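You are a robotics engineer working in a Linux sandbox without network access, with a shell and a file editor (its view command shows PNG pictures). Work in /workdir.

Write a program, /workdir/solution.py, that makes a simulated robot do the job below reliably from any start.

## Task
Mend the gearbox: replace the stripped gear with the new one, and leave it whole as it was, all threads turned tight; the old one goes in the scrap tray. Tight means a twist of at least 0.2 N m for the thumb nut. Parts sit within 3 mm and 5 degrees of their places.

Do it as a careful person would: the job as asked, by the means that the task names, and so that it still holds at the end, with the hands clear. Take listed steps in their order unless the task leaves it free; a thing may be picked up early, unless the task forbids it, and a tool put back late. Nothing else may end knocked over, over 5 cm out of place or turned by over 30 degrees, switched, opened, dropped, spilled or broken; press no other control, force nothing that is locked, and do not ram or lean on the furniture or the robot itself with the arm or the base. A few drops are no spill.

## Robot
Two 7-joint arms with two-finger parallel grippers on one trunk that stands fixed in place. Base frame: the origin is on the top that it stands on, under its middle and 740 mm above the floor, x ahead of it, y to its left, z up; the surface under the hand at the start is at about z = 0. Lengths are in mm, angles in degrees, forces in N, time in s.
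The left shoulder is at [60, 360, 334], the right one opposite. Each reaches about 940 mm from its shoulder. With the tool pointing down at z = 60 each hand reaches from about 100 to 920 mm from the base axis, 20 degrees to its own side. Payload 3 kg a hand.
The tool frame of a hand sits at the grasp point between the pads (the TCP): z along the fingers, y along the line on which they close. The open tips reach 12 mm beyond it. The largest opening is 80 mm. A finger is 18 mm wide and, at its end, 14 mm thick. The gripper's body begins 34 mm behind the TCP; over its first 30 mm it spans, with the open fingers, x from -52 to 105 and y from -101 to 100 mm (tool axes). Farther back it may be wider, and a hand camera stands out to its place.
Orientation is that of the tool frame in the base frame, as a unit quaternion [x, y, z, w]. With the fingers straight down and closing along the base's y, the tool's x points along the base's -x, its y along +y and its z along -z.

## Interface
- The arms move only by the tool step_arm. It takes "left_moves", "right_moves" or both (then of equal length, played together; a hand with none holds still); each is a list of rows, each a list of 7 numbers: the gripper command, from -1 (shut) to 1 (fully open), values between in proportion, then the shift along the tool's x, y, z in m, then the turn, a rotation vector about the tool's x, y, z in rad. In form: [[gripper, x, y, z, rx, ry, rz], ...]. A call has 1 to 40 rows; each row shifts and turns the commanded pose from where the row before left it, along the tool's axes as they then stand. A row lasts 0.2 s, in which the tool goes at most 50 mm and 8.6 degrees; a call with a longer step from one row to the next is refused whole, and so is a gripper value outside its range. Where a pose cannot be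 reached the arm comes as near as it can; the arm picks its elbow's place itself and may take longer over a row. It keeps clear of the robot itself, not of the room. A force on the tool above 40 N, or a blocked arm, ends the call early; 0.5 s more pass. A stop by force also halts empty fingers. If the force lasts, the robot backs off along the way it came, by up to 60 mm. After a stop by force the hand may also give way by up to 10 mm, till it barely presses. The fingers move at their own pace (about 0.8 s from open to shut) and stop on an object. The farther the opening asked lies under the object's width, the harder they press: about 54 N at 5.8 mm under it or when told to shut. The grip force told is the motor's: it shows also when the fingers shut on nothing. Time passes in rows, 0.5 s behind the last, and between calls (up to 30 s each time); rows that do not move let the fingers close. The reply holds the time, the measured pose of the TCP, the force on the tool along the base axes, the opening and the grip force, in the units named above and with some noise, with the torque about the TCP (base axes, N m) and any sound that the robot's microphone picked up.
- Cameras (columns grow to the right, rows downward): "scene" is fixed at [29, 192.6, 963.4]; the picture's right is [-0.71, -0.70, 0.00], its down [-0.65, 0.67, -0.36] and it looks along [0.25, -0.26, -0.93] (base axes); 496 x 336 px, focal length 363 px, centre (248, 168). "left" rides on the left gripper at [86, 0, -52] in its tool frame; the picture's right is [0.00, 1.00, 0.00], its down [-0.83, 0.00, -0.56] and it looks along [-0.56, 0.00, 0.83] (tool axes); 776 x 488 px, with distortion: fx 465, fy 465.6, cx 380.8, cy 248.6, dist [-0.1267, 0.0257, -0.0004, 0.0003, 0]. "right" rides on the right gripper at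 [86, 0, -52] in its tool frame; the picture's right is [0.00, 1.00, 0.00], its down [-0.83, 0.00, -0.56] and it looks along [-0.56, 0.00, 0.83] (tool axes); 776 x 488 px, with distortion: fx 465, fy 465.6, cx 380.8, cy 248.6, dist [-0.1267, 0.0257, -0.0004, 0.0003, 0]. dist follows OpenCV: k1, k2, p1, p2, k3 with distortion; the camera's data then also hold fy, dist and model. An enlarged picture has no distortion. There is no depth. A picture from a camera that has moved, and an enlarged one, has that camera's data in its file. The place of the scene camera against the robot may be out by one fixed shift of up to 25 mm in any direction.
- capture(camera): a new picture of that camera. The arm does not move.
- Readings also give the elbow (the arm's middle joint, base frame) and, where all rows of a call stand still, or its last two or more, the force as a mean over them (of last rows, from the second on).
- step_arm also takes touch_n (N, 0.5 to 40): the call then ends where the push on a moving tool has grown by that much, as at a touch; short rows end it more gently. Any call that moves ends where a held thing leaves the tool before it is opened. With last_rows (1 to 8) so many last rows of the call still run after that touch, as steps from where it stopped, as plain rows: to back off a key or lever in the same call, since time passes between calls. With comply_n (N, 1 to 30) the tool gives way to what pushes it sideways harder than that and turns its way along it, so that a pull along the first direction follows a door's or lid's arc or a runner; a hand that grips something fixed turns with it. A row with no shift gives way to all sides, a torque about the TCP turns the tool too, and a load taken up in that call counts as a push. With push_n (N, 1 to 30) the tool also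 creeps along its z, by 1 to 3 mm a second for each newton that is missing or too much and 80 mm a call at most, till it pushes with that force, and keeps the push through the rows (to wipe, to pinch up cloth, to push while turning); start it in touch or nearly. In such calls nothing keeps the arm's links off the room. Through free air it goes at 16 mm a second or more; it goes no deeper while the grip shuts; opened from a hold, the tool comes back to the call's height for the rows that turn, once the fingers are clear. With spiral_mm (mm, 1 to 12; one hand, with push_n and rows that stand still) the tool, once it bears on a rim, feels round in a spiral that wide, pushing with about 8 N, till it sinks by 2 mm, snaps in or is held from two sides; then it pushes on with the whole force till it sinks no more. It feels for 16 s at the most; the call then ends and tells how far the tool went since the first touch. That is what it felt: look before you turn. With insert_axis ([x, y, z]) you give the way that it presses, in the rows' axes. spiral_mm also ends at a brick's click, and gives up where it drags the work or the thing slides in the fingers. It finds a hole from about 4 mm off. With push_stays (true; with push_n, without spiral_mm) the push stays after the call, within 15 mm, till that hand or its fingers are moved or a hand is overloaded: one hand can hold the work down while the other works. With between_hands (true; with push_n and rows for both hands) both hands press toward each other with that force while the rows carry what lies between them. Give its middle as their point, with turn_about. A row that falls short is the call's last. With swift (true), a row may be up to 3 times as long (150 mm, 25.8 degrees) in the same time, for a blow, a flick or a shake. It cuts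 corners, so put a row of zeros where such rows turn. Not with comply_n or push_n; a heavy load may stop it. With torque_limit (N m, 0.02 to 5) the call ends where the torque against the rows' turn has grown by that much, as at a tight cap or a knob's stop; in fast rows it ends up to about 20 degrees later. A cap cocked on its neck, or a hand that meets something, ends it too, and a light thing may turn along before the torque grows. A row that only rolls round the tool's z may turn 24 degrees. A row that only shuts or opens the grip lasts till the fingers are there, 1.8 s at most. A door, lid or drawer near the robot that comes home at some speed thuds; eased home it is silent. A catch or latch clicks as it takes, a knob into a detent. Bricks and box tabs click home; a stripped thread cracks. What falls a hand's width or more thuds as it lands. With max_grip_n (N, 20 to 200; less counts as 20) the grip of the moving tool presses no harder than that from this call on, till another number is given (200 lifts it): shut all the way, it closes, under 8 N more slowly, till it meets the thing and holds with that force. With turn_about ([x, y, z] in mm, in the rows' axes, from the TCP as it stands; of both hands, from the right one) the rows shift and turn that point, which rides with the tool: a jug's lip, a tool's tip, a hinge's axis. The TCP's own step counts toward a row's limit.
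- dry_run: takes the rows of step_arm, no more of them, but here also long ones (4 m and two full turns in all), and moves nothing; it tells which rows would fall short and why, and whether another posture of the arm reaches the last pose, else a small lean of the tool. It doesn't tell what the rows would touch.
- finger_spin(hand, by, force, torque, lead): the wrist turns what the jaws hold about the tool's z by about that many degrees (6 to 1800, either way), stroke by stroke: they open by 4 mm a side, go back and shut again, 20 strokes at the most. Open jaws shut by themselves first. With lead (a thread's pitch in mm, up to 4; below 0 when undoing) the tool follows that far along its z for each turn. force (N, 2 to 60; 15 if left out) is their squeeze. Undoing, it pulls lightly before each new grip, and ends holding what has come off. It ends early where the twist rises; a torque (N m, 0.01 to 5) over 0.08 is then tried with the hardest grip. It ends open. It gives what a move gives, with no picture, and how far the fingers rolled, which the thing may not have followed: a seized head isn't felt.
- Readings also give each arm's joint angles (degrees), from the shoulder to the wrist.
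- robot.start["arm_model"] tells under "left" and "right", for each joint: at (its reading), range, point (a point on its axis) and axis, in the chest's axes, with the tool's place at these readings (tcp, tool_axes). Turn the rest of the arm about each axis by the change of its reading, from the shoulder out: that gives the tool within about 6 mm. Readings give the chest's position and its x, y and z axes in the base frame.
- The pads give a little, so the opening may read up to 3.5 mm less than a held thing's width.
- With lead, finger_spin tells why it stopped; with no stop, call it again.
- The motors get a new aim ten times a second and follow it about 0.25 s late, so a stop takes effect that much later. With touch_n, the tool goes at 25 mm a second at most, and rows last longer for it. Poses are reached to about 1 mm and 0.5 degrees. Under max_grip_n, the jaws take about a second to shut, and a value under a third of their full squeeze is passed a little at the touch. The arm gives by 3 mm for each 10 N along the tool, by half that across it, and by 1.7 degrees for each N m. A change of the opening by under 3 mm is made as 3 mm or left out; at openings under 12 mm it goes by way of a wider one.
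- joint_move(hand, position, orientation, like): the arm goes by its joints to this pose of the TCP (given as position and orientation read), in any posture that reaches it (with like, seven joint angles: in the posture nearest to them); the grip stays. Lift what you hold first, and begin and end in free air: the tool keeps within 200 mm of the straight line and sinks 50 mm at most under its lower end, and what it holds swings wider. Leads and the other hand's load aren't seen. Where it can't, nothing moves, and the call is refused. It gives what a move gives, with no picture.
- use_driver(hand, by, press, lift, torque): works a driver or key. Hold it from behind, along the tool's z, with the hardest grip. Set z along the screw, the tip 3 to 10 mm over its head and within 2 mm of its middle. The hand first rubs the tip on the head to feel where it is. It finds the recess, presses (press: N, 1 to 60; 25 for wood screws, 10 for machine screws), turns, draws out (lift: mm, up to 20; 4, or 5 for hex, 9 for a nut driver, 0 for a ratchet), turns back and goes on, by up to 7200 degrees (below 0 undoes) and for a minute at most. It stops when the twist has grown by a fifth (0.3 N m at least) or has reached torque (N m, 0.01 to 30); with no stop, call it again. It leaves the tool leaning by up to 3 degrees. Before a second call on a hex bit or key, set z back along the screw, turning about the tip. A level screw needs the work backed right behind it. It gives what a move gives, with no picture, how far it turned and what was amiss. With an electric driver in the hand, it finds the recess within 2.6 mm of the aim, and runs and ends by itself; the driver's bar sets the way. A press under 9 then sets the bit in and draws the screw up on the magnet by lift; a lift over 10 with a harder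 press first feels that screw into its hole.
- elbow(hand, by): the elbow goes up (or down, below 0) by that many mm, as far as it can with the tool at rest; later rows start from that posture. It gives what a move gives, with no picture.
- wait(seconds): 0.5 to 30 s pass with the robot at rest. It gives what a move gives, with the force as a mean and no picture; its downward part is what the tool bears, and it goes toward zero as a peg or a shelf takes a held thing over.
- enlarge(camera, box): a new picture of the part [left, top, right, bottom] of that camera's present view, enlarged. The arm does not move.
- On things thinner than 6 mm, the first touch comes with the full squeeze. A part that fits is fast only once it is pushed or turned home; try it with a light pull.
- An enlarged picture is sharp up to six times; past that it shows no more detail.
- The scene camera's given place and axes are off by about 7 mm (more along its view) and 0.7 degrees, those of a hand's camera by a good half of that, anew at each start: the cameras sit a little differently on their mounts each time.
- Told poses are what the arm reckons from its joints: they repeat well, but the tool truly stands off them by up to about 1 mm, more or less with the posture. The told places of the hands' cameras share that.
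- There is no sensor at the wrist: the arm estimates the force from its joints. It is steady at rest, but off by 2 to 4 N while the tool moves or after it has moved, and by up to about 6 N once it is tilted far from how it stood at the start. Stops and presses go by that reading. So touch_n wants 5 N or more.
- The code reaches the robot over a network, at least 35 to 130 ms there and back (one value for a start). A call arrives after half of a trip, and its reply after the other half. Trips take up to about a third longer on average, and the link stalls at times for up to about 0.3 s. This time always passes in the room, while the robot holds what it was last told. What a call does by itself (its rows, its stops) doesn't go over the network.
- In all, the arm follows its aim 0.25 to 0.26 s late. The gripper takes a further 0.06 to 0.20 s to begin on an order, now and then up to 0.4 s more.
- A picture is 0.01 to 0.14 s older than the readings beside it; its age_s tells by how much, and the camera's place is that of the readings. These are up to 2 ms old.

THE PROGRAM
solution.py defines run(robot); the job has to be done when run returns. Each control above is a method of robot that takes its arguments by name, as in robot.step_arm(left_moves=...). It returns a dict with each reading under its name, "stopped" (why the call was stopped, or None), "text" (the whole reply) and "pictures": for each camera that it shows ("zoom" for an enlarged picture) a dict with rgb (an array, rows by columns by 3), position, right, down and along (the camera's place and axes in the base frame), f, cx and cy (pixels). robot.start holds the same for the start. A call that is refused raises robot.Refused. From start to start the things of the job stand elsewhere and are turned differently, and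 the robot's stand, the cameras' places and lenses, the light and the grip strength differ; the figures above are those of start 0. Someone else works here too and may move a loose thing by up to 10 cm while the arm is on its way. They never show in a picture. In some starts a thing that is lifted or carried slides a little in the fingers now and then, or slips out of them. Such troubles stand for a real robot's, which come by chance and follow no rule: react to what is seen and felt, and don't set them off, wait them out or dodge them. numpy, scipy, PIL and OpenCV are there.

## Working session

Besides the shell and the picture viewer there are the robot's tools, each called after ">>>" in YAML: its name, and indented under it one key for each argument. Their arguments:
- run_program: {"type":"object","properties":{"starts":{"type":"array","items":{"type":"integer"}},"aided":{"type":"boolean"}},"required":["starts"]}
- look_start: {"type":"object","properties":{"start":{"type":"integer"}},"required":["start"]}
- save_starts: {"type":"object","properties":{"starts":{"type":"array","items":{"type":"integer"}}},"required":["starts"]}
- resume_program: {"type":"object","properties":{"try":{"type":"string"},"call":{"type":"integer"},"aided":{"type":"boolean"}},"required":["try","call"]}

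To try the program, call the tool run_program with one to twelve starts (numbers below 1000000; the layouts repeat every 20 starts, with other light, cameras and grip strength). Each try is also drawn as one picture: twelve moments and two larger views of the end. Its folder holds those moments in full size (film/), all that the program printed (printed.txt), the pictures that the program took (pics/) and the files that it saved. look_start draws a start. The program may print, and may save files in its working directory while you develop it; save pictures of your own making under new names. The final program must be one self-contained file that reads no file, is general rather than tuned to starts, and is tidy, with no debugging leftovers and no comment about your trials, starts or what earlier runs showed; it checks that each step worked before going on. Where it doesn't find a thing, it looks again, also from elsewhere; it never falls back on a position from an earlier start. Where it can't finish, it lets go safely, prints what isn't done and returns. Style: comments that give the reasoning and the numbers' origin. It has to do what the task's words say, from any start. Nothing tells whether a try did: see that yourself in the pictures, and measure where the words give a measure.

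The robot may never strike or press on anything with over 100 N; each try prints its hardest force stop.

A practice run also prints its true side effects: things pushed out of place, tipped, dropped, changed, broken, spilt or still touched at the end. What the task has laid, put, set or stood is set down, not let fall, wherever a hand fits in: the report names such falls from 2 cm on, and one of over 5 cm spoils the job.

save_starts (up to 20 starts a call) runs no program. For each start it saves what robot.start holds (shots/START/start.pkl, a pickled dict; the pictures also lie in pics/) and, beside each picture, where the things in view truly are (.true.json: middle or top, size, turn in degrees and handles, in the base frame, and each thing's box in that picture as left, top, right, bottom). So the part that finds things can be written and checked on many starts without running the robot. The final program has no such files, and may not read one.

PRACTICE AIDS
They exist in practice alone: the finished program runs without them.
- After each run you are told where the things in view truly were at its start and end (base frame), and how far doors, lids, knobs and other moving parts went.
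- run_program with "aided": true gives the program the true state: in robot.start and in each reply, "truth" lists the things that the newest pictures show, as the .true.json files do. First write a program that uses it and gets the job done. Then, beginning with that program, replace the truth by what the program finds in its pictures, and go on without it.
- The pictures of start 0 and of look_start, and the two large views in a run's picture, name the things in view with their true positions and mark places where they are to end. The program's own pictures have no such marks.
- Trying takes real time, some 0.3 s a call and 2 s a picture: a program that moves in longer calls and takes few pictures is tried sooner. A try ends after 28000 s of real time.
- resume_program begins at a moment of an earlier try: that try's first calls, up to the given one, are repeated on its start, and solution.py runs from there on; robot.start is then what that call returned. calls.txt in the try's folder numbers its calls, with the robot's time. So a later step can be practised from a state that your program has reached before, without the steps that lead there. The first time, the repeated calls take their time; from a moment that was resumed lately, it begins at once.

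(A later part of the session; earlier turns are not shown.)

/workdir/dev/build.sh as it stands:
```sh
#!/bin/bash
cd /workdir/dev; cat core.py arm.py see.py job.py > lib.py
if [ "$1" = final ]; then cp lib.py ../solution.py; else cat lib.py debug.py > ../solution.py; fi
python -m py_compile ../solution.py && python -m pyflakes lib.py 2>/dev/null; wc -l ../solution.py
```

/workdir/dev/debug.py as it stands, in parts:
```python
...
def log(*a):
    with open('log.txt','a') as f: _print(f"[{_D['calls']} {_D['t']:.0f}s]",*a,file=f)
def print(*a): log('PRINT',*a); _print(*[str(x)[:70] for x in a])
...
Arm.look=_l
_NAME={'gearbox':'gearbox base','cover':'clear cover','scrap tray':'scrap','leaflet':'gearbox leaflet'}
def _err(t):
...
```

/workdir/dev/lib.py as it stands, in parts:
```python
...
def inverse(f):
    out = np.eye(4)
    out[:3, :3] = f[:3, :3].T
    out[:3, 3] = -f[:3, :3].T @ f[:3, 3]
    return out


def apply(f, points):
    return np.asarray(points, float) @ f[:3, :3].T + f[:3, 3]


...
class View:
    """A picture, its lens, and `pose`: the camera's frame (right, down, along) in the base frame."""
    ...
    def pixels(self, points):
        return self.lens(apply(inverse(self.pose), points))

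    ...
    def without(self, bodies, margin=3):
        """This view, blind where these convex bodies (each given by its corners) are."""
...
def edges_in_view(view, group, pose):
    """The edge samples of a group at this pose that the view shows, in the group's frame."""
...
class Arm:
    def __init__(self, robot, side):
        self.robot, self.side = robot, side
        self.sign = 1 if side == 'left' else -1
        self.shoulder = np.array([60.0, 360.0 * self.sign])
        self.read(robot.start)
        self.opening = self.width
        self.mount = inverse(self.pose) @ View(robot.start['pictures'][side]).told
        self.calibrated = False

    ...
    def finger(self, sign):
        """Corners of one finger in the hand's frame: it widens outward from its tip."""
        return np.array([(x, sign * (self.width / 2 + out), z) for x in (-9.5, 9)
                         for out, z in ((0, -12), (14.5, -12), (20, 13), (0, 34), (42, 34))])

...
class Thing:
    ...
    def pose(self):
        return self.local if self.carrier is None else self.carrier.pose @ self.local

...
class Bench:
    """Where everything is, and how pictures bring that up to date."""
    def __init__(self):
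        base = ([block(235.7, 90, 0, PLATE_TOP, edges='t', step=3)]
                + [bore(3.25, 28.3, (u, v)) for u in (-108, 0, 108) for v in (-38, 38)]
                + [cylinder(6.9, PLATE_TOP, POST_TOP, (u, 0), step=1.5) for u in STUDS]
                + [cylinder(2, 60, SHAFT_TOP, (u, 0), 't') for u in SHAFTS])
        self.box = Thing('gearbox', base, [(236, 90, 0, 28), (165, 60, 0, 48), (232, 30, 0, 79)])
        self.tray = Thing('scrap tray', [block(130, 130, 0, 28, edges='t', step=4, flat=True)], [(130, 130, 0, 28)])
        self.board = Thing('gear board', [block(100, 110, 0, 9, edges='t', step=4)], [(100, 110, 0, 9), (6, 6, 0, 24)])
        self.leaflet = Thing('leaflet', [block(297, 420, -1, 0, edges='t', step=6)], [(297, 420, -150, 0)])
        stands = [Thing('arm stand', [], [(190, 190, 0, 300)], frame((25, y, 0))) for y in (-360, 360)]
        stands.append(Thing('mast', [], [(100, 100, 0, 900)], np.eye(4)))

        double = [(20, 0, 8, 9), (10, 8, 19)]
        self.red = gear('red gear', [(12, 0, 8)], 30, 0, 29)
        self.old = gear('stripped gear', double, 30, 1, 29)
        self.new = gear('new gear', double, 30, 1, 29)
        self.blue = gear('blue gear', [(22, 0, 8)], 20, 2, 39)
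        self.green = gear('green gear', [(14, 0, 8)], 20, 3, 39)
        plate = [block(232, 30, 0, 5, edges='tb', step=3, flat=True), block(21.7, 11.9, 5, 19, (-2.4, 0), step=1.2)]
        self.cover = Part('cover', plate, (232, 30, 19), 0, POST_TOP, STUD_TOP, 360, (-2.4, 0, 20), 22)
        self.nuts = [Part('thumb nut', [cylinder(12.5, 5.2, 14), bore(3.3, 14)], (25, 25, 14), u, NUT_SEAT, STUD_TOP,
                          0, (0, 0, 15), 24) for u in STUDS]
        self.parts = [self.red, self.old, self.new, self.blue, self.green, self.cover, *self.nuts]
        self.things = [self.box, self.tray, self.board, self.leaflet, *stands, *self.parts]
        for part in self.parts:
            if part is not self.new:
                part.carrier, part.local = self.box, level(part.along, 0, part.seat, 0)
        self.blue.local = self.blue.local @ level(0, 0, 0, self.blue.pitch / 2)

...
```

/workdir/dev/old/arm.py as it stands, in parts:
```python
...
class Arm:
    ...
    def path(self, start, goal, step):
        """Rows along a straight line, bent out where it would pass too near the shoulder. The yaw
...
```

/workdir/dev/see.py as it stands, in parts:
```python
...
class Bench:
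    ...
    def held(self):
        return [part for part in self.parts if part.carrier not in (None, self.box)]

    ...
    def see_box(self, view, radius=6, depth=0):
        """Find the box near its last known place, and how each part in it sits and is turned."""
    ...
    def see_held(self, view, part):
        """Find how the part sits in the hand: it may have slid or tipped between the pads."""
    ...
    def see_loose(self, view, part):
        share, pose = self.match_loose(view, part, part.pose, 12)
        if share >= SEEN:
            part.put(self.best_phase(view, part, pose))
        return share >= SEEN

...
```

View /workdir/dev/v.png

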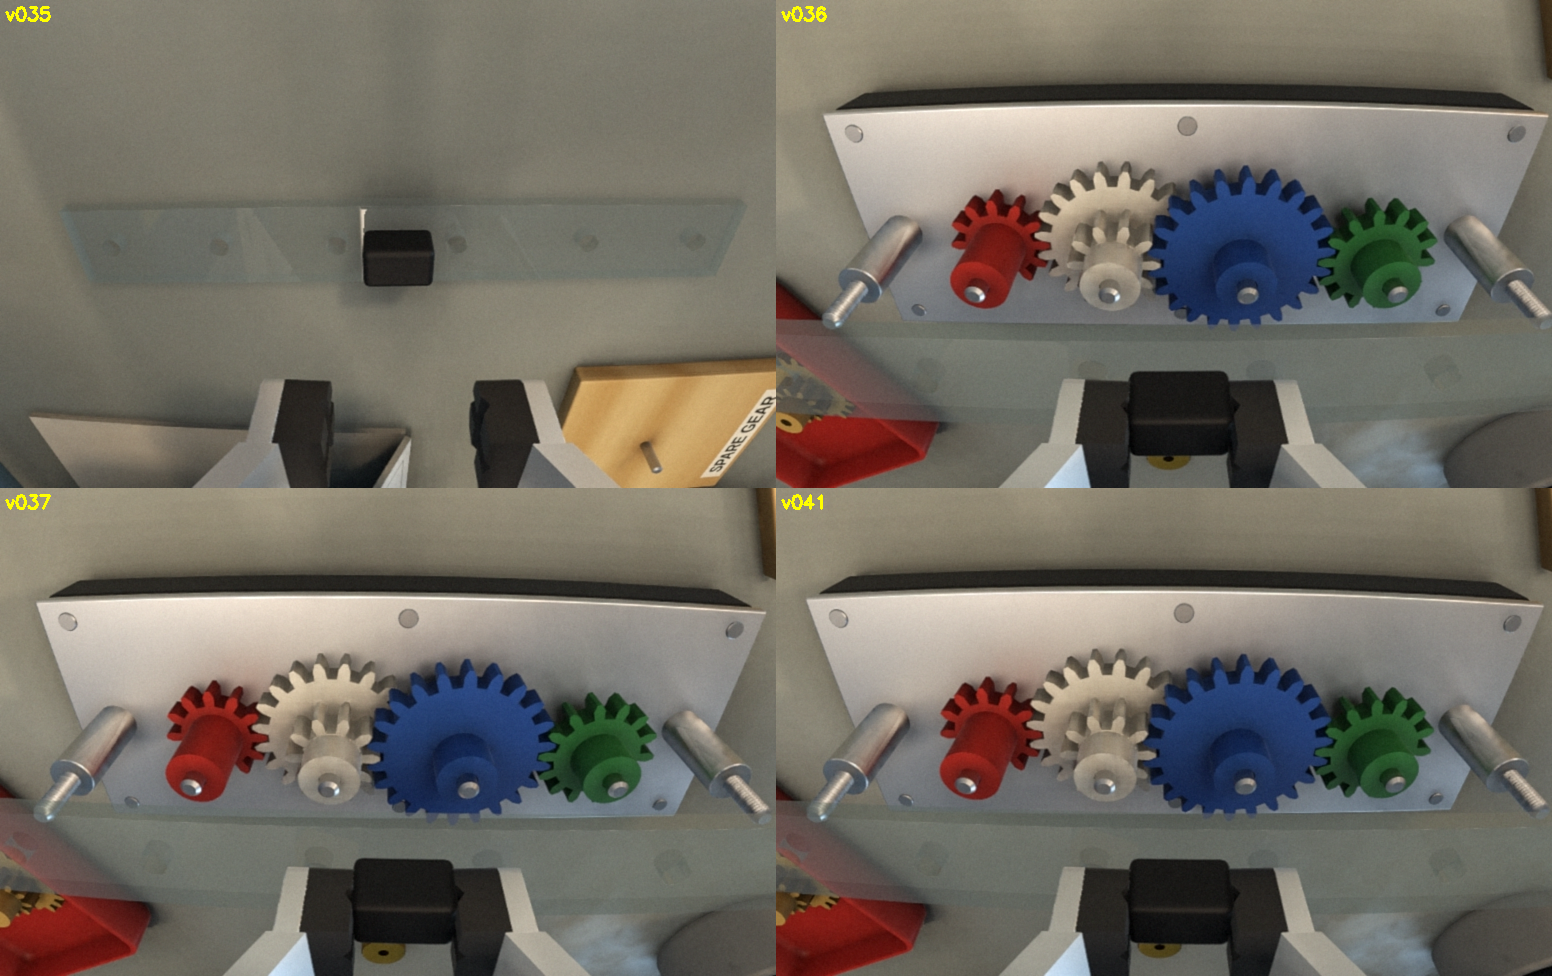

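```bash
cd /workdir; for s in 3 6 12 14; do echo "=== $s"; grep -n -B3 -A2 "PRINT" runs/021_start$s/log.txt | cut -c1-250 | head -42; done
```

```text
=== 3
71-[45 129s] SET_DOWN thumb nut
72-[46 136s]    l n=25  [166.5 -55.9  60.4] yaw -151.4 tilt 0.6 w 23.7 F [3.1 0.5 0.8] j [ 51  17  20 149 -20  16 -62] 
73-[47 137s]    l n=3  [167.3 -56.4  32.3] yaw -151.9 tilt 0.6 w 8.2 F [1.7 2.2 2.5] j [ 55  22  15 148 -25  12 -58] STOP stopped in row 3 (left hand): the held thing left the tool; the commanded pose is now the measured one
74:[47 137s] PRINT the thumb nut slipped out of the fingers; trying again
75-[48 138s]    l n=1  [167.4 -56.3  32.4] yaw -151.9 tilt 0.5 w 26.9 F [0.8 2.2 3.6] j [ 55  22  15 148 -25  12 -58] 
76-[49 140s]    l n=11  [167.1 -55.5 140.4] yaw -151.8 tilt 0.5 w 26.9 F [5.6 4.2 2. ] j [ 44   1  32 151   0  28 -76] 
--
292-[185 430s] REFIT cover
293-[185 430s] PARK
294-[186 436s]    l n=31  [345.2 191.7 354.6] yaw -20.0 tilt 0.3 w 26.9 F [1.  0.3 1.9] j [-114   48  150  152  -23   73   32] STOP stopped in row 23 (left hand): the arm was blocked (forearm on something outside); the commanded pose is now t
295:[186 436s] PRINT stopped in row 23 (left hand): the arm was blocked (forearm on something outside); the commanded pose is now the measured one; trying again
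296-[187 437s]    l n=1  [345.1 191.6 354.6] yaw -20.0 tilt 0.3 w 26.9 F [1.1 0.3 1.9] j [-114   48  150  152  -23   73   32] 
297-[187 437s] REFIT cover
298-[187 437s] PARK
299-[188 439s]    l n=11  [346.2 198.5 358.5] yaw -15.2 tilt 0.3 w 26.9 F [1.2 2.3 2. ] j [-117   48  152  152  -22   74   34] STOP stopped in row 4 (left hand): the arm was blocked (forearm on something outside); the commanded pose is now th
300:[188 439s] PRINT stopped in row 4 (left hand): the arm was blocked (forearm on something outside); the commanded pose is now the measured one; trying again
301-[189 440s]    l n=1  [346.2 198.5 358.5] yaw -15.2 tilt 0.3 w 26.9 F [1.1 2.2 2. ] j [-117   48  151  152  -22   74   34] 
302-[189 440s] REFIT cover
303-[189 440s] PARK
304-[190 441s]    l n=10  [348.3 208.4 363.2] yaw -8.1 tilt 0.3 w 26.9 F [2.4 2.9 0.3] j [-116   49  150  151  -23   75   42] STOP stopped in row 4 (left hand): the arm was blocked (forearm on something outside); the commanded pose is now th
305:[190 441s] PRINT stopped in row 4 (left hand): the arm was blocked (forearm on something outside); the commanded pose is now the measured one; trying again
306-[191 442s]    l n=1  [348.3 208.4 363.1] yaw -8.1 tilt 0.3 w 26.9 F [2.4 2.9 0.3] j [-116   49  150  151  -23   75   42] 
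307-[191 442s] REFIT cover
308-[191 442s] PARK
309-[192 444s]    l n=10  [348.5 209.4 363.2] yaw -7.7 tilt 0.4 w 26.9 F [3.7 1.6 0.6] j [-119   48  152  151  -22   74   40] STOP stopped in row 3 (left hand): the arm was blocked (forearm on something outside); the commanded pose is now th
310:[192 444s] PRINT stopped in row 3 (left hand): the arm was blocked (forearm on something outside); the commanded pose is now the measured one; trying again
311-[193 445s]    l n=1  [348.5 209.3 363.2] yaw -7.7 tilt 0.4 w 26.9 F [3.7 1.7 0.6] j [-119   48  152  151  -22   74   40] 
312-[193 445s] REFIT cover
313-[193 445s] PARK
314-[194 447s]    l n=9  [349.6 217.4 369.4] yaw -1.7 tilt 0.5 w 26.9 F [3.4 4.7 0.3] j [-121   48  154  151  -20   76   44] STOP stopped in row 4 (left hand): the arm was blocked (forearm on something outside); the commanded pose is now th
315:[194 447s] PRINT stopped in row 4 (left hand): the arm was blocked (forearm on something outside); the commanded pose is now the measured one; trying again
316-[195 448s]    l n=1  [349.5 217.4 369.5] yaw -1.8 tilt 0.5 w 26.9 F [3.4 4.8 0.3] j [-121   48  154  151  -20   76   44] 
317-[195 448s] REFIT cover
318-[195 448s] PARK
319-[196 453s]    l n=9  [349.1 224.  376. ] yaw 0.0 tilt 0.3 w 26.9 F [2.9 1.4 1.1] j [-123   49  154  150  -20   77   44] STOP stopped in row 4 (left hand): the arm was blocked (forearm on something outside); the commanded pose is now th
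320:[196 453s] PRINT stopped in row 4 (left hand): the arm was blocked (forearm on something outside); the commanded pose is now the measured one; trying again
321-[197 454s]    l n=1  [349.1 223.9 376. ] yaw 0.0 tilt 0.3 w 26.9 F [2.8 1.4 1.2] j [-123   49  154  150  -20   77   44] 
322-[197 454s] REFIT cover
323-[197 454s] PARK
324-[198 456s]    l n=9  [348.9 224.9 379.8] yaw 0.5 tilt 0.7 w 26.9 F [2.2 1.7 0.1] j [-123   49  155  150  -20   77   45] STOP stopped in row 4 (left hand): the arm was blocked (forearm on something outside); the commanded pose is now th
325:[198 456s] PRINT stopped in row 4 (left hand): the arm was blocked (forearm on something outside); the commanded pose is now the measured one; trying again
326-[199 457s]    l n=1  [348.8 224.9 379.7] yaw 0.5 tilt 0.7 w 26.9 F [2.1 1.8 0.2] j [-123   49  155  150  -20   77   45] 
=== 6
388-[275 546s]    l n=1  [ 190.9 -114.2  108.7] yaw -148.9 tilt 0.9 w 21.0 F [-2.  0.  1.] j [-54 -22 132 138  33  30 -98] 
389-[276 546s] LOOK 38
390-[276 546s]   see_held cover False [0.49] at [ 192. -116.   98.] err [-0.5  0.9 -0.5] yaw -0.8 tilt 0.4/0  [ -0.5   2.1 -19.7  -0.4   1.4  89.1] 0.1s
391:[276 546s] PRINT the cover is hard to see in the hand
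392-[276 546s]   see_box gearbox True [0.77, 'red[0.86]', 'new[0.83]', 'blu[0.82]', 'gre[0.86]'] at [ 193. -116.   39.] err [ 0.5  0.7 -0.2] yaw 0.1 tilt 0.1/0   0.4s
393-[277 548s]    l n=3  [ 190.9 -115.   100.2] yaw -148.9 tilt 1.6 w 21.0 F [-1.   0.2  1.9] j [ -56  -23  134  138   35   29 -100] 
--
590-[442 897s]   see_fitted thumb nut True [0.64] at [141. -27.  72.] err [-0.3  0.9 -0.1] yaw 0.0 tilt 0.1/0 h -0.1  0.0s
591-[442 897s] PARK
592-[443 902s]    l n=34  [175.    2.7 269.7] yaw -148.9 tilt 0.2 w 33.0 F [-2.6  1.3  0.1] j [-70  32 142 154 -24  55 -58] STOP stopped in row 9 (left hand): the arm was blocked (upper arm on something outside); the commanded pose is now 
593:[443 902s] PRINT not done
594-[443 902s] END
=== 12
500-[363 779s]   see_fitted thumb nut True [0.65] at [159. -23.  74.] err [0.4 0.2 1.6] yaw -0.0 tilt 0.5/0 h 0.2  0.0s
501-[363 779s] PARK
502-[364 784s]    l n=34  [297.1 141.4 334.2] yaw -54.4 tilt 0.3 w 33.1 F [ 0.2 -0.9  0.4] j [-99  51 146 155 -27  72  12] STOP stopped in row 22 (left hand): the arm was blocked; the commanded pose is now the measured one
503:[364 784s] PRINT not done
504-[364 784s] END
=== 14
396-[262 622s]    l n=13 {'max_grip_n': 25} [322.3  71.6  78.5] yaw 156.3 tilt 0.2 w 23.7 F [-0.5 -2.4  0.5] j [ -36   36   72  151  -68   37 -109] 
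397-[263 625s]    l n=12  [321.7  72.3  79.5] yaw 18.5 tilt 0.2 w 33.6 F [-1.2 -3.2  0.3] j [  0  11  42 157 -25  17  84] 
398-[264 628s]    l n=13 {'max_grip_n': 25} [322.6  71.7  79.6] yaw -49.3 tilt 0.5 w 24.3 F [-3.   2.5 -0.3] j [-14  15  53 155 -39  19  26] STOP stopped in row 7 (left hand): the force on the tool passed its limit at 40 N (the readings are from afte
399:[264 628s] PRINT stopped in row 7 (left hand): the force on the tool passed its limit at 40 N (the readings are from after the stop); the commanded pose is now the measured one; trying again
400-[265 629s]    l n=1  [323.5  70.7  79.6] yaw -49.4 tilt 0.4 w 30.1 F [-0.9  0.   0.5] j [-14  15  53 155 -39  19  26] 
401-[266 631s]    l n=7  [323.5  71.6 139.2] yaw -49.4 tilt 0.3 w 30.1 F [-1.7 -1.3 -1. ] j [-65  12 108 157 -24  28  15] 
```

```bash
cd /workdir; cat > dev/js.py <<'E'
import sys,re
for s in sys.argv[1:]:
    print('==',s)
    last=None;step=''
    for l in open(f'runs/{s}/log.txt'):
        m=re.match(r'\[(\d+) \d+s\]    ([lr]) n=(\d+).*?\[ *([-\d. ]+)\] yaw ([-\d.]+) tilt ([\d.]+).* j \[([-\d ]+)\]',l)
        if not m:
            m2=re.match(r'\[\d+ \d+s\] ([A-Z_]{4,}.*)',l)
            if m2 and not m2.group(1).startswith(('LOOK','FEEL','STROKE')): step=m2.group(1)[:22]
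            continue
        j=list(map(int,m.group(7).split()))
        if last is None or last[0]!=m.group(2) or abs(j[2]-last[1][2])>28:
            print(m.group(1),m.group(2),step,[round(float(x)) for x in m.group(4).split()],'yaw',m.group(5),j); last=(m.group(2),j)
E
python dev/js.py 021_start3 021_start14 | cut -c1-120
```

```text
== 021_start3
1 r PARK [300, -330, 620] yaw 0.1 [18, -47, -5, 116, -4, 111, 13]
2 l PARK [487, 272, 310] yaw 0.0 [7, -18, 4, 141, 2, 56, 10]
15 l UNSCREW thumb nut [341, -66, 139] yaw -155.0 [22, 15, 33, 135, -14, 33, -88]
22 l UNSCREW thumb nut [343, -67, 82] yaw 12.9 [56, 20, 0, 135, 0, 25, 69]
23 l UNSCREW thumb nut [342, -67, 82] yaw 144.0 [14, 27, 40, 133, -35, 30, -135]
24 l UNSCREW thumb nut [343, -67, 82] yaw 13.7 [58, 20, -1, 135, 0, 25, 70]
25 l UNSCREW thumb nut [344, -66, 82] yaw 143.7 [12, 28, 41, 133, -36, 31, -134]
26 l UNSCREW thumb nut [344, -67, 83] yaw 13.2 [56, 20, 1, 135, 0, 25, 70]
27 l UNSCREW thumb nut [343, -67, 83] yaw 143.9 [11, 28, 42, 133, -36, 31, -134]
28 l UNSCREW thumb nut [344, -67, 84] yaw 13.4 [55, 20, 1, 135, -1, 25, 71]
29 l UNSCREW thumb nut [343, -67, 84] yaw 143.6 [12, 27, 41, 133, -36, 31, -135]
30 l UNSCREW thumb nut [345, -66, 84] yaw 13.7 [56, 20, 1, 135, 0, 25, 70]
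31 l UNSCREW thumb nut [343, -66, 85] yaw 143.3 [12, 28, 42, 133, -36, 31, -135]
32 l UNSCREW thumb nut [344, -66, 84] yaw 13.6 [58, 20, -1, 135, 1, 25, 69]
33 l UNSCREW thumb nut [343, -66, 85] yaw 144.0 [13, 27, 40, 133, -35, 30, -135]
34 l UNSCREW thumb nut [343, -67, 85] yaw 13.0 [56, 20, 1, 135, 0, 25, 70]
35 l UNSCREW thumb nut [343, -67, 85] yaw 144.3 [12, 27, 41, 133, -35, 31, -135]
36 l UNSCREW thumb nut [343, -67, 86] yaw 13.3 [57, 20, -1, 135, 0, 25, 70]
37 l UNSCREW thumb nut [343, -66, 87] yaw 144.0 [13, 26, 40, 133, -35, 30, -135]
38 l UNSCREW thumb nut [343, -67, 86] yaw 12.9 [56, 20, 1, 135, 0, 26, 70]
39 l UNSCREW thumb nut [343, -67, 86] yaw 144.5 [13, 27, 40, 133, -34, 31, -136]
40 l UNSCREW thumb nut [344, -67, 87] yaw 12.7 [56, 20, 1, 135, 0, 25, 69]
41 l UNSCREW thumb nut [344, -67, 87] yaw 143.8 [13, 26, 40, 133, -34, 30, -136]
42 l UNSCREW thumb nut [344, -67, 87] yaw 13.8 [56, 20, 0, 135, -1, 26, 71]
49 l PRINT the thumb nut sl [167, -56, 140] yaw -151.8 [44, 1, 32, 151, 0, 28, -76]
66 r PARK [350, -220, 370] yaw 0.1 [20, -43, 5, 152, 3, 72, 22]
71 r CALIBRATE [299, 56, 177] yaw 142.7 [25, 7, 38, 135, -22, 48, -63]
81 r UNSCREW thumb nut [288, 129, 80] yaw -4.5 [71, 24, -5, 129, 4, 28, 67]
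82 r UNSCREW thumb nut [288, 129, 81] yaw -135.6 [25, 30, 38, 127, -35, 33, -135]
83 r UNSCREW thumb nut [290, 130, 82] yaw -4.7 [71, 24, -6, 128, 5, 28, 66]
84 r UNSCREW thumb nut [288, 130, 81] yaw -135.2 [25, 30, 38, 127, -35, 33, -136]
85 r UNSCREW thumb nut [288, 130, 82] yaw -5.0 [69, 24, -4, 129, 3, 28, 68]
86 r UNSCREW thumb nut [290, 129, 83] yaw -135.2 [25, 30, 38, 127, -34, 33, -136]
87 r UNSCREW thumb nut [290, 130, 83] yaw -5.2 [69, 24, -4, 129, 3, 28, 68]
88 r UNSCREW thumb nut [289, 130, 82] yaw -135.3 [25, 30, 37, 127, -34, 33, -136]
89 r UNSCREW thumb nut [290, 130, 83] yaw -4.0 [69, 23, -4, 129, 3, 27, 66]
90 r UNSCREW thumb nut [288, 130, 84] yaw -136.0 [26, 30, 37, 127, -34, 33, -136]
91 r UNSCREW thumb nut [289, 130, 83] yaw -4.7 [69, 23, -4, 129, 4, 28, 67]
92 r UNSCREW thumb nut [289, 131, 86] yaw -135.6 [25, 30, 38, 127, -34, 34, -136]
93 r UNSCREW thumb nut [290, 131, 85] yaw -4.6 [69, 23, -4, 129, 4, 28, 67]
94 r UNSCREW thumb nut [288, 130, 85] yaw -135.2 [26, 29, 37, 127, -34, 33, -137]
95 r UNSCREW thumb nut [289, 130, 85] yaw -4.8 [70, 23, -4, 129, 3, 28, 68]
96 r UNSCREW thumb nut [288, 130, 86] yaw -135.4 [24, 30, 38, 127, -34, 34, -136]
97 r UNSCREW thumb nut [289, 130, 87] yaw -4.9 [68, 23, -3, 129, 2, 29, 68]
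98 r UNSCREW thumb nut [288, 130, 86] yaw -134.8 [24, 30, 39, 127, -35, 34, -136]
99 r UNSCREW thumb nut [290, 130, 86] yaw -5.0 [67, 23, -2, 129, 2, 28, 69]
100 r UNSCREW thumb nut [288, 130, 86] yaw -135.3 [23, 30, 40, 127, -36, 34, -135]
101 r UNSCREW thumb nut [289, 130, 86] yaw -4.7 [67, 23, -2, 129, 2, 28, 68]
102 r UNSCREW thumb nut [288, 129, 86] yaw -135.2 [23, 30, 40, 127, -36, 34, -135]
113 r SET_ASIDE cover [316, 35, 140] yaw 15.4 [47, 7, 10, 143, -3, 30, 44]
155 l PARK [350, 220, 370] yaw -0.1 [-11, -50, 30, 150, 23, 77, 4]
162 l SLIDE_ON new gear [309, 55, 109] yaw -164.7 [-40, 32, 81, 153, -60, 37, -72]
174 l REFIT blue gear [434, 308, 44] yaw -56.5 [-54, 25, 48, 153, -62, 21, -4]
186 l PARK [345, 192, 355] yaw -20.0 [-114, 48, 150, 152, -23, 73, 32]
== 021_start14
1 r PARK [300, -330, 620] yaw 0.1 [13, -47, -3, 116, -2, 111, 10]
2 l PARK [612, 248, 311] yaw 0.1 [7, 4, 4, 117, 0, 59, 12]
9 l CALIBRATE [254, -51, 175] yaw -136.8 [30, 4, 38, 138, -18, 50, -55]
58 l UNSCREW thumb nut [322, 71, 79] yaw 152.9 [-32, 28, 68, 152, -61, 30, -116]
59 l UNSCREW thumb nut [321, 72, 81] yaw 21.8 [13, 9, 31, 157, -16, 16, 81]
60 l UNSCREW thumb nut [321, 73, 81] yaw 152.3 [-33, 28, 69, 153, -59, 30, -118]
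61 l UNSCREW thumb nut [321, 72, 80] yaw 22.3 [13, 9, 31, 157, -17, 16, 82]
62 l UNSCREW thumb nut [321, 71, 81] yaw 152.3 [-32, 28, 68, 153, -60, 30, -117]
63 l UNSCREW thumb nut [322, 72, 81] yaw 21.5 [13, 9, 31, 157, -15, 16, 80]
64 l UNSCREW thumb nut [321, 72, 81] yaw 152.9 [-32, 28, 68, 153, -59, 30, -118]
65 l UNSCREW thumb nut [321, 72, 83] yaw 21.8 [13, 8, 31, 158, -14, 16, 80]
66 l UNSCREW thumb nut [322, 72, 83] yaw 152.5 [-32, 27, 69, 153, -58, 29, -119]
67 l UNSCREW thumb nut [321, 72, 82] yaw 22.3 [13, 8, 32, 157, -16, 16, 81]
68 l UNSCREW thumb nut [320, 71, 82] yaw 152.0 [-32, 27, 69, 153, -58, 30, -119]
69 l UNSCREW thumb nut [321, 72, 84] yaw 22.1 [13, 8, 31, 158, -15, 16, 81]
70 l UNSCREW thumb nut [321, 73, 84] yaw 152.3 [-33, 26, 69, 153, -58, 29, -119]
71 l UNSCREW thumb nut [321, 72, 83] yaw 22.3 [12, 8, 32, 158, -14, 16, 80]
72 l UNSCREW thumb nut [321, 71, 84] yaw 152.1 [-31, 25, 68, 153, -55, 28, -121]
73 l UNSCREW thumb nut [321, 73, 85] yaw 21.8 [14, 8, 30, 158, -12, 16, 78]
74 l UNSCREW thumb nut [322, 72, 85] yaw 152.5 [-31, 24, 68, 154, -54, 28, -122]
75 l UNSCREW thumb nut [322, 73, 86] yaw 22.1 [15, 7, 30, 158, -13, 16, 79]
76 l UNSCREW thumb nut [321, 72, 86] yaw 152.5 [-28, 20, 66, 154, -49, 25, -125]
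77 l UNSCREW thumb nut [322, 73, 85] yaw 22.3 [18, 7, 26, 158, -12, 16, 78]
78 l UNSCREW thumb nut [320, 72, 84] yaw 152.1 [-27, 20, 65, 154, -49, 25, -125]
79 l UNSCREW thumb nut [321, 72, 86] yaw 22.0 [18, 7, 27, 158, -10, 16, 77]
117 r PARK [350, -221, 370] yaw 0.1 [16, -44, 8, 152, 6, 72, 20]
122 r CALIBRATE [268, 18, 174] yaw 143.8 [25, 2, 40, 141, -15, 52, -67]
140 r PARK [302, -331, 620] yaw 0.1 [-1, -47, 3, 115, 3, 111, 2]
141 l PARK [349, 220, 370] yaw -0.1 [-15, -52, 33, 150, 26, 79, 1]
199 l SLIDE_ON thumb nut [230, -110, 86] yaw 133.9 [1, 46, 66, 132, -64, 47, -114]
200 l SLIDE_ON thumb nut [230, -110, 85] yaw -3.9 [34, 23, 33, 136, -27, 27, 85]
201 l SLIDE_ON thumb nut [230, -110, 85] yaw 133.8 [1, 46, 65, 132, -64, 46, -114]
202 l SLIDE_ON thumb nut [231, -109, 84] yaw -3.8 [33, 23, 33, 136, -27, 27, 85]
203 l SLIDE_ON thumb nut [230, -110, 85] yaw 133.1 [1, 46, 66, 132, -65, 47, -114]
204 l SLIDE_ON thumb nut [230, -110, 85] yaw -3.3 [33, 23, 34, 136, -29, 27, 87]
205 l SLIDE_ON thumb nut [230, -109, 83] yaw 133.3 [1, 46, 65, 132, -64, 47, -114]
206 l SLIDE_ON thumb nut [231, -110, 83] yaw -3.6 [34, 23, 33, 136, -27, 28, 86]
207 l SLIDE_ON thumb nut [230, -110, 83] yaw 133.7 [1, 46, 65, 132, -64, 46, -114]
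208 l SLIDE_ON thumb nut [231, -110, 84] yaw -3.4 [32, 23, 34, 136, -28, 27, 87]
209 l SLIDE_ON thumb nut [230, -110, 82] yaw 133.8 [1, 46, 65, 132, -65, 47, -113]
210 l SLIDE_ON thumb nut [230, -110, 82] yaw -4.1 [33, 23, 34, 136, -29, 28, 86]
211 l SLIDE_ON thumb nut [231, -110, 82] yaw 133.6 [1, 46, 65, 132, -65, 47, -113]
212 l SLIDE_ON thumb nut [231, -110, 82] yaw -3.2 [34, 23, 33, 136, -29, 27, 87]
213 l SLIDE_ON thumb nut [230, -110, 81] yaw 133.3 [1, 47, 65, 132, -65, 47, -114]
214 l SLIDE_ON thumb nut [230, -110, 81] yaw -3.6 [33, 24, 34, 136, -29, 28, 87]
215 l SLIDE_ON thumb nut [230, -109, 81] yaw 133.5 [1, 46, 65, 132, -65, 47, -114]
216 l SLIDE_ON thumb nut [231, -110, 81] yaw -3.6 [34, 23, 33, 136, -28, 27, 86]
217 l SLIDE_ON thumb nut [230, -110, 80] yaw 133.9 [1, 47, 65, 132, -66, 47, -113]
218 l SLIDE_ON thumb nut [230, -110, 80] yaw -4.0 [33, 24, 34, 136, -29, 27, 86]
219 l SLIDE_ON thumb nut [230, -111, 81] yaw 134.1 [1, 47, 65, 132, -66, 47, -113]
266 l PRINT stopped in row 7 [324, 72, 139] yaw -49.4 [-65, 12, 108, 157, -24, 28, 15]
272 l SCREW_ON thumb nut [324, 72, 79] yaw 173.5 [-94, -10, 146, 157, 21, 16, -154]
278 l SCREW_ON thumb nut [323, 72, 138] yaw -105.6 [-22, -12, 74, 157, 24, 28, -75]
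280 l PARK [299, 331, 620] yaw -0.1 [-32, -51, 16, 115, 14, 114, -17]
```

```bash
cd /workdir; for s in 7 8; do echo "=== $s"; grep -B3 -A22 "slipped" runs/021_start$s/log.txt | cut -c1-170 | sed 's/ j \[.*\] / /' | head -28; done; echo; grep -A22 "slipped" runs/021_start3/log.txt | grep -v '^\[[0-9]* [0-9]*s\]    ' | cut -c1-170
```

```text
=== 7
[197 441s]    l n=6 {'touch_n': 10} [ 211.1 -182.4   35.6] yaw -119.6 tilt 0.6 w 23.5 F [ 0.1 -1.1 -1.1] 
[197 441s] SLIDE_ON thumb nut
[198 443s]    l n=11  [ 307.  -175.4  114.3] yaw -150.1 tilt 0.3 w 0.0 F [-0.2  0.3 -1.7] STOP stopped in row 8 (left hand): the held thin
[198 443s] PRINT the thumb nut slipped out of the fingers; trying again
[199 444s]    l n=1  [ 307.  -175.3  114.3] yaw -150.0 tilt 0.3 w 26.9 F [-0.1  0.4 -1.7] 
[200 445s]    l n=3  [ 306.3 -174.8  140. ] yaw -150.0 tilt 0.3 w 26.9 F [ 1.2 -0.4 -1.6] 
[200 445s] SCREW_ON thumb nut
[200 445s] SEARCH thumb nut
[201 450s]    l n=22  [349.9  -0.2 409.9] yaw -0.2 tilt 29.9 w 26.9 F [-0.2  0.9 -1.8] 
[202 450s] LOOK 38
[202 450s]   find thumb nut True [0.91, 0.42, 0.4, 0.36] at [ 270. -179.    9.] err [ 2.  -0.7  1.8] yaw 0.0 tilt 5.7/0   0.5s
[203 454s]    l n=12  [ 264.1 -178.5   76.5] yaw -0.1 tilt 5.9 w 33.0 F [ 0.3 -0.5 -0.8] 
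[204 454s] LOOK 39
[204 454s]   see_loose thumb nut True [0.79] at [ 268. -178.    8.] err [-0.2 -0.4  1. ] yaw -0.0 tilt 1.0/0   0.1s
[205 456s]    l n=2  [ 267.5 -178.2   37.7] yaw -0.0 tilt 1.0 w 33.0 F [ 0.1  0.7 -0.5] 
[206 459s]    l n=6 {'touch_n': 8} [ 268.1 -178.9   16.3] yaw -0.0 tilt 0.9 w 33.0 F [ 0.6  0.4 -1.4] 
[206 459s] PICK_UP thumb nut
[207 460s]    l n=1 {'max_grip_n': 40} [ 268.4 -178.5   16.2] yaw -0.3 tilt 1.2 w 23.4 F [ 0.6  0.8 -1.5] 
[208 462s]    l n=6 {'touch_n': 10} [ 268.  -179.    35.7] yaw -0.3 tilt 1.2 w 23.4 F [ 0.8 -0.7 -1.8] 
[208 462s] SLIDE_ON thumb nut
[209 468s]    l n=26  [ 364.1 -170.9  104.9] yaw -168.1 tilt 0.6 w 23.2 F [ 0.6  0.  -1. ] 
[210 468s] LOOK 40
[210 468s]   see_held thumb nut True [0.81] at [ 365. -171.   97.] err [1.4 0.2 1.6] yaw -0.0 tilt 0.7/1  [ -1.3   0.1 -15.3   0.3   0.    0.2] 0.1s
[210 468s]   see_box gearbox True [0.63, 'red[0.0]', 'new[0.54]', 'blu[0.76]', 'gre[0.68]', 'cov[0.64]'] at [361. -70.  39.] err [ 0.4  0.2 -0. ] yaw 1.0 tilt 0.8/0   0.3
[211 470s]    l n=3  [ 364.6 -171.6   96.9] yaw -168.6 tilt 0.6 w 23.2 F [ 0.6 -0.9 -0.8] 
[212 470s]    l n=1  [ 364.9 -171.5   95.8] yaw -168.1 tilt 0.6 w 23.2 F [ 1.  -0.9 -0.6] 
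=== 8
[193 418s] SLIDE_ON thumb nut
[194 420s] TEXT heard: thud
[194 420s]    l n=13  [ 189.7 -130.1  113.7] yaw -83.9 tilt 0.1 w 0.0 F [-1.8 -3.8 -2. ] STOP stopped in row 10 (left hand): the held thin
[194 420s] PRINT the thumb nut slipped out of the fingers; trying again
[195 421s]    l n=1  [ 190.  -130.1  113.5] yaw -84.1 tilt 0.2 w 27.0 F [-2.  -3.  -1.6] 
[196 422s]    l n=3  [ 190.1 -130.3  139.9] yaw -84.1 tilt 0.2 w 27.0 F [-0.6 -0.7 -3. ] 
[196 422s] SCREW_ON thumb nut
[196 422s] SEARCH thumb nut
[197 426s]    l n=14  [349.1   2.  410.4] yaw 0.1 tilt 29.5 w 27.0 F [-0.3 -1.  -3.1] 
[198 426s] LOOK 37
[198 426s]   find thumb nut True [0.92, 0.46, 0.58, 0.53] at [ 192. -155.   11.] err [0.7 0.6 3.7] yaw -0.0 tilt 1.9/0   0.6s
[199 430s]    l n=12  [ 189.2 -158.1   79.4] yaw -60.1 tilt 2.4 w 33.0 F [-0.4 -1.  -1.9] 
[200 430s] LOOK 38
[200 430s]   see_loose thumb nut True [0.83] at [ 191. -156.    8.] err [0.2 0.2 1.1] yaw 0.0 tilt 0.5/0   0.2s
[201 431s]    l n=3  [ 191.2 -156.5   37.6] yaw -59.7 tilt 0.6 w 33.0 F [-0.1  1.   1.2] 
[202 433s]    l n=6 {'touch_n': 8} [ 191.2 -155.2   16.5] yaw -60.3 tilt 0.5 w 33.0 F [-0.5  0.   0.7] 
[202 433s] PICK_UP thumb nut
[203 434s]    l n=1 {'max_grip_n': 40} [ 191.2 -155.2   16.5] yaw -60.3 tilt 0.5 w 23.1 F [-0.5 -0.2  0.6] 
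[204 436s]    l n=6 {'touch_n': 10} [ 191.4 -155.    35.6] yaw -60.3 tilt 0.5 w 23.1 F [-1.7 -0.9 -2.4] 
[204 436s] SLIDE_ON thumb nut
[205 438s]    l n=7  [185.8 -85.8 106. ] yaw -61.8 tilt 0.7 w 23.1 F [-1.7 -0.3 -1.7] 
[206 438s] LOOK 39
[206 438s]   see_held thumb nut True [0.69] at [186. -85.  98.] err [-0.4  1.4  1.4] yaw -0.0 tilt 2.5/1  [ -1.3   0.5 -14.6   1.6   1.1  60.2] 0.1s
[206 438s]   see_box gearbox True [0.7, 'red[0.0]', 'new[0.45]', 'blu[0.83]', 'gre[0.77]', 'cov[0.77]'] at [265. -23.  40.] err [ 1.2 -0.3  0.5] yaw -0.5 tilt 0.6/0   0.4
[207 439s]    l n=1  [185.6 -88.  105.6] yaw -61.8 tilt 1.6 w 23.1 F [-0.9 -0.4 -0.9] 
[208 439s] LOOK 40

[47 137s] PRINT the thumb nut slipped out of the fingers; trying again
[49 140s] SET_ASIDE thumb nut
[49 140s] SEARCH thumb nut
[51 145s] LOOK 9
[51 145s]   find thumb nut True [0.88, 0.41, 0.4, 0.44] at [169. -56.  11.] err [1.3 0.4 4.3] yaw 0.0 tilt 2.2/0   0.5s
[53 150s] LOOK 10
[53 150s]   see_loose thumb nut True [0.81] at [168. -55.   8.] err [-0.5  0.7  0.6] yaw 0.0 tilt 1.5/0   0.2s
[55 153s] PICK_UP thumb nut
[58 156s] LOOK 11
[58 156s]   see_held thumb nut True [0.87] at [168. -55.  27.] err [ 0.8  0.9 -0.3] yaw 0.0 tilt 0.7/0  [  1.1   0.3 -15.5  -0.3  -0.9  99.8] 0.1s
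[58 156s] SET_DOWN thumb nut
[60 161s] FEEL_DOWN
```

```bash
cd /workdir; for s in 7 8 11; do echo "=== $s"; grep -B9 "over its place\|not tight" runs/021_start$s/log.txt | cut -c1-190 | sed 's/ j \[.*\] / /' | head -22; done
```

```text
=== 7
[255 587s]   see_held thumb nut True [0.83] at [359.  33.  96.] err [ 2.  -0.3  0.5] yaw -0.0 tilt 1.2/2  [  0.6   0.2 -16.5  -1.   -1.4 110.2] 0.1s
[255 587s]   see_box gearbox True [0.71, 'red[0.8]', 'new[0.8]', 'blu[0.75]', 'gre[0.0]', 'cov[0.72]', 'thu[0.0]'] at [362. -70.  38.] err [ 0.4 -0.8 -0.6] yaw 0.6 tilt 0.6/0   0.4s
[256 589s]    l n=3  [359.8  32.5  96.7] yaw -168.5 tilt 0.8 w 23.4 F [ 0.4  0.1 -0.2] 
[257 590s]    l n=1  [360.4  32.4  94.9] yaw -168.5 tilt 0.8 w 23.4 F [ 0.8  0.  -0.6] 
[257 590s] FEEL_DOWN
[258 592s]    l n=6 {'touch_n': 6} [359.9  32.9  88.6] yaw -168.6 tilt 0.5 w 23.2 F [ 1.2 -0.8  0.3] STOP stopped in row 6 (left hand): the force on the tool 
[259 593s]    l n=3 {'touch_n': 9} [359.9  32.8  88.6] yaw -168.8 tilt 0.9 w 23.2 F [ 0.4 -0.5  0.3] STOP stopped in row 3 (left hand): the force on the tool 
[259 593s]   -> 1.6
[260 594s]    l n=3 {'touch_n': 10} [359.7  32.8  97.6] yaw -168.5 tilt 1.1 w 23.2 F [ 0.  -0.4 -1.2] 
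[260 594s] PRINT the thumb nut stopped 2 mm over its place; trying again
=== 8
[251 549s]   see_box gearbox True [0.7, 'red[0.81]', 'new[0.8]', 'blu[0.66]', 'gre[0.0]', 'cov[0.67]', 'thu[0.0]'] at [265. -23.  39.] err [-0.3  0.3  0.1] yaw -1.2 tilt 0.5/0   0.4s
[252 551s]    l n=3  [347.   39.   93.1] yaw -62.1 tilt 0.7 w 23.1 F [-0.8 -0.7 -0.9] 
[253 551s]    l n=1  [345.4  38.8  93.1] yaw -62.5 tilt 0.6 w 23.1 F [-1.1 -1.7 -1.6] 
[253 551s] FEEL_DOWN
[254 552s]    l n=6 {'touch_n': 6} [345.4  38.7  92.6] yaw -62.5 tilt 0.7 w 23.1 F [-1.  -2.5 -1.5] STOP stopped in row 3 (left hand): the force on the tool c
[255 554s]    l n=6 {'touch_n': 9} [345.5  38.6  92.5] yaw -62.5 tilt 0.5 w 23.1 F [-0.9 -1.7 -1.9] STOP stopped in row 3 (left hand): the force on the tool c
[255 554s]   -> 7.6
[256 558s]    l n=2 {'push_n': 6, 'spiral_mm': 3} [344.8  40.4  86.5] yaw -62.5 tilt 0.5 w 23.1 F [0.3 0.3 0.8] STOP stopped in row 2 (left hand): it sank and
[257 560s]    l n=3 {'touch_n': 10} [344.7  40.5  96.2] yaw -62.5 tilt 0.4 w 23.1 F [-1.4 -0.9 -2.1] 
[257 560s] PRINT the thumb nut stopped 2 mm over its place; trying again
--
[260 562s]   see_box gearbox True [0.71, 'red[0.81]', 'new[0.82]', 'blu[0.67]', 'gre[0.0]', 'cov[0.72]', 'thu[0.0]'] at [265. -22.  39.] err [-0.4  0.9  0.2] yaw -0.9 tilt 0.5/0   0.4s
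[261 564s]    l n=3  [345.7  40.3  95.1] yaw -62.5 tilt 0.4 w 23.1 F [-1.6 -1.5 -1.9] 
[262 565s]    l n=1  [345.6  40.2  93.7] yaw -62.0 tilt 0.4 w 23.1 F [-2.3 -0.6  3.5] 
[262 565s] FEEL_DOWN
[263 566s]    l n=6 {'touch_n': 6} [345.6  40.2  93.8] yaw -62.0 tilt 0.4 w 23.1 F [-0.3 -1.7 -1.3] STOP stopped in row 2 (left hand): the force on the tool c
[264 567s]    l n=6 {'touch_n': 9} [345.6  40.2  93.7] yaw -62.0 tilt 0.4 w 23.1 F [-0.9 -1.5  0.4] STOP stopped in row 2 (left hand): the force on the tool c
[264 567s]   -> 8.5
[265 571s]    l n=2 {'push_n': 6, 'spiral_mm': 3} [344.6  41.4  87.9] yaw -62.0 tilt 0.3 w 23.1 F [-0.6 -1.4  0.5] STOP stopped in row 2 (left hand): it sank 
[266 572s]    l n=3 {'touch_n': 10} [344.8  42.   96.4] yaw -62.0 tilt 0.4 w 23.1 F [-1.8 -0.2 -2.8] 
[266 572s] PRINT the thumb nut stopped 3 mm over its place; trying again
--
=== 11
[295 710s]    l n=3  [216.4 -64.3  81.2] yaw -94.8 tilt 0.3 w 32.8 F [0.8 1.1 0.8] 
[296 715s]    l n=16 {'max_grip_n': 60, 'torque_limit': 0.4} [216.1 -64.2  81.1] yaw -134.6 tilt 0.2 w 23.8 F [ 1.8 -0.5  0.5] 
[297 716s]    l n=3  [216.3 -64.2  81.1] yaw -95.1 tilt 0.2 w 32.8 F [0.1 0.8 1.2] 
[298 720s]    l n=16 {'max_grip_n': 60, 'torque_limit': 0.4} [216.5 -64.2  81.2] yaw -134.4 tilt 0.3 w 23.8 F [ 1.1 -0.4 -0.2] 
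[299 722s]    l n=1  [216.5 -64.2  81.2] yaw -135.1 tilt 0.3 w 32.8 F [0.5 0.5 0. ] 
[300 723s]    l n=4  [215.7 -63.6 140.5] yaw -135.1 tilt 0.3 w 32.8 F [-0.2  0.7 -0.7] 
[301 723s] LOOK 44
[301 723s]   see_box gearbox True [0.72, 'red[0.0]', 'new[0.0]', 'blu[0.83]', 'gre[0.8]', 'cov[0.63]', 'thu[0.0]', 'thu[0.58]'] at [245.  34.  38.] err [ 0.9 -0.3 -1.2] yaw 0.4 tilt 0.4/0   
[301 723s]   see_fitted thumb nut True [0.56] at [216. -64.  72.] err [0.8 0.2 0.1] yaw -0.0 tilt 0.4/0 h 0.2  0.0s
[301 723s] PRINT the thumb nut is not tight yet; trying again
```

```bash
cd /workdir; cat > dev/off.py <<'E'
"""offline: rebuild a Bench and View from a saved look"""
import sys,pickle,glob,cv2,numpy as np
sys.path.insert(0,'/workdir/dev')
import lib
from lib import *
np.set_printoptions(suppress=True,precision=2,linewidth=200)
class FakeArm(Arm):
    def __init__(s,d):
        s.side=d['side']; s.sign=1 if s.side=='left' else -1; s.shoulder=np.array([60.,360*s.sign]); s.pose=d['pose']; s.mount=d['mount']; s.width=d['width']; s.calibrated=d['calibrated']
def load(path):
    d=pickle.load(open(path+'.pkl','rb')); pic=dict(d['pic']); pic['rgb']=cv2.imread(path+'.png')[:,:,::-1]
    arm=FakeArm(d); v=View(pic); v.hand,v.pose=arm.pose,arm.pose@arm.mount
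    v=v.without([apply(arm.pose,arm.finger(s)) for s in(-1,1)],3 if arm.calibrated else 40)
    b=Bench()
    for t,(n,c,l) in zip(b.things,d['state']):
        t.carrier={'box':b.box,'hand':arm,None:None}[c]; t.local=l
    return b,v,arm,d['truth']
def looks(pattern):
    for f in sorted(glob.glob(f'/workdir/runs/{pattern}/v*.pkl')): yield f[:-4]
def state(path): return pickle.load(open(path+'.pkl','rb'))
NAME={'gearbox':'gearbox base','cover':'clear cover','scrap tray':'scrap','leaflet':'gearbox leaflet'}
def true(t,truth,near=None):
    c=[x for x in truth if x['name']==NAME.get(t.name,t.name)]
    if not c: return None
    p=t.pose[:3,3] if near is None else near
    return min(c,key=lambda x:np.linalg.norm(p-x.get('centre',x.get('top'))))
def draw(v,group,pose,im=None,col=(0,255,0),k=1):
    im=cv2.resize(v.rgb[:,:,::-1],None,fx=k,fy=k,interpolation=cv2.INTER_CUBIC) if im is None else im
    r=edges_in_view(v,group,pose)
    for u in v.pixels(apply(pose,r[:,:3])): cv2.circle(im,tuple(np.rint((u+.5)*k-.5).astype(int)),1 if k>1 else 0,col,-1)
    return im
E
cat > dev/t9.py <<'E'
from off import *
import collections
for run in sorted(glob.glob('/workdir/runs/02[01]_*')):
    out=[]
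    for p in looks(run.split('/')[-1]):
        d=state(p)
        for n,c,l in d['state']:
            if c=='hand':
                tr=[x for x in d['truth'] if x['name']==NAME.get(n,n)]
                if tr:
                    x=min(tr,key=lambda x:np.linalg.norm(x['centre']-d['pose'][:3,3]))
                    q=apply(inverse(d['pose']),x['centre'])
                    out.append(f"{n[:3]}{q[0]:.0f},{q[2]:.0f}")
    print(run[-11:],' '.join(out[:16]))
print(d['truth'][:3])
E
cd dev; ./build.sh; python t9.py
```

```text
1259 ../solution.py
/020_start0 thu0,-9 thu-1,-8 thu2,-7 cov-0,-10 blu-0,-14 str-3,-19 new0,-19 blu-1,-13 cov0,-9 thu0,-7
/020_start2 thu-1,-9 thu0,-9 cov0,-11 blu-0,-14 str-3,-19 new0,-21 blu-0,-14 cov-1,-11 thu0,-9 thu-0,-11 thu0,-10
/020_start5 thu-1,-9 thu-1,-8 cov0,-12 blu-0,-15 str-3,-19 new0,-19 blu-0,-14 blu-1,-15 cov0,-15 cov-1,-15 thu2,-11 thu2,-10
/021_start1 thu-0,-9 thu-0,-8 cov-0,-11 blu-1,-13 str-3,-18 new1,-19 new0,-19 blu-0,-13 cov-1,-10 cov-2,-10 cov-1,-10 cov-1,-10 cov-2,-10 cov-1,-10 cov-2,-10 cov-1,-10
021_start10 thu0,-9 thu-0,-7 cov0,-11 blu0,-13 str-4,-19 new-0,-18 blu-0,-13 cov1,-11 thu1,-9 thu1,-9 thu2,-9 thu-0,-9
021_start11 thu-1,-9 thu-1,-8 cov0,-11 blu0,-14 str-3,-18 new1,-18 new2,-20 blu0,-13 cov1,-11 thu2,-10 thu0,-7
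021_start12 thu-0,-8 thu1,-9 cov1,-12 blu0,-14 str-3,-18 new1,-20 blu0,-14 cov-1,-12 thu-0,-10 thu1,-10
021_start13 thu-1,-9 thu-1,-8 cov-0,-11 blu-1,-15 str-4,-18 new-1,-19 blu0,-13 cov-0,-10 thu-1,-8 thu-1,-8
021_start14 thu-0,-9 thu1,-8 cov-1,-11 blu-0,-13 str-2,-19 new-0,-17 blu-1,-13 cov-1,-11 thu-1,-8 thu0,-9 thu-0,-8
/021_start3 thu0,-9 thu2,-8 thu-0,-8 cov1,-10 blu0,-15 str3,-19 new-1,-17 blu-1,-12
/021_start4 thu-0,-8 thu-1,-8 cov-1,-11 blu-0,-14 str3,-18 new-1,-17 blu0,-13 blu-0,-15 blu0,-14 cov-1,-11 cov0,-11 thu1,-11 thu1,-11 thu0,-8
/021_start6 thu0,-9 thu1,-8 cov1,-10 blu0,-13 str-2,-18 str3,-19 new-0,-19 blu0,-14 cov-0,-10 cov-0,-10 cov-0,-10 thu3,-10 thu2,-9
/021_start7 thu1,-9 thu-0,-8 cov-1,-11 blu-0,-12 str1,-21 new1,-19 new1,-19 blu0,-14 cov-0,-10 thu0,-10 thu2,-10 thu1,-10
/021_start8 thu0,-9 thu-1,-8 cov-1,-12 blu-1,-14 str-3,-19 new0,-19 blu-1,-13 cov-3,-12 thu0,-9 thu1,-10 thu-0,-9 thu0,-8 thu-0,-9 thu-1,-10
/021_start9 thu-0,-9 thu0,-8 cov-0,-10 blu0,-13 str3,-17 new0,-18 new0,-19 blu1,-12 cov-0,-11 cov0,-10 cov0,-10 cov1,-11 cov1,-10 cov1,-10 cov1,-10 cov0,-10
[{'name': 'gearbox base', 'centre': [321.0, -79.0, 39.0], 'size': [236.0, 90.0, 77.0], 'yaw': -68.0, 'tilt': 0, 'foot_top_z': [0.0, 77.0]}, {'name': 'red gear', 'centre': [298.0, -21.0, 44.0], 'size': [34.0, 34.0, 30.0], 'yaw': -67.0, 'tilt': 0, 'foot_top_z': [29.0, 59.0]}, {'name': 'new gear', 'centre': [313.0, -58.0, 44.0], 'size': [54.0, 54.0, 30.0], 'yaw': -32.0, 'tilt': 0, 'foot_top_z': [29.0, 59.0]}]
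```

```bash
cd /workdir/dev; cat > t10.py <<'E'
from off import *
ims=[]
for p,k in (('021_start8/v040',0),('021_start7/v039',1),('021_start1/v007',2),('020_start0/v010',3)):
    b,v,arm,tr=load('/workdir/runs/'+p)
    n=b.held()[0] if b.held() else min([n for n in b.nuts if n.local is not None],key=lambda n:np.linalg.norm(n.pose[:2,3]-arm.pose[:2,3]))
    if k==0: b.see_held(v,n)
    elif k==2: b.see_box(v)
    else: b.see_loose(v,n)
    K=4 if k==0 else 6
    im=draw(v,n.group,n.pose,k=K)
    u=(v.pixels(apply(n.pose,(0,0,9+(8 if k==0 else 0))))*K).astype(int)
    im=cv2.copyMakeBorder(im,400,400,400,400,0)[u[1]+400-300:u[1]+400+300,u[0]+400-350:u[0]+400+350]
    ims.append(im)
cv2.imwrite('v.png',np.vstack([np.hstack(ims[:2]),np.hstack(ims[2:])]))
E
python t10.py
```

```text
(no output)
```

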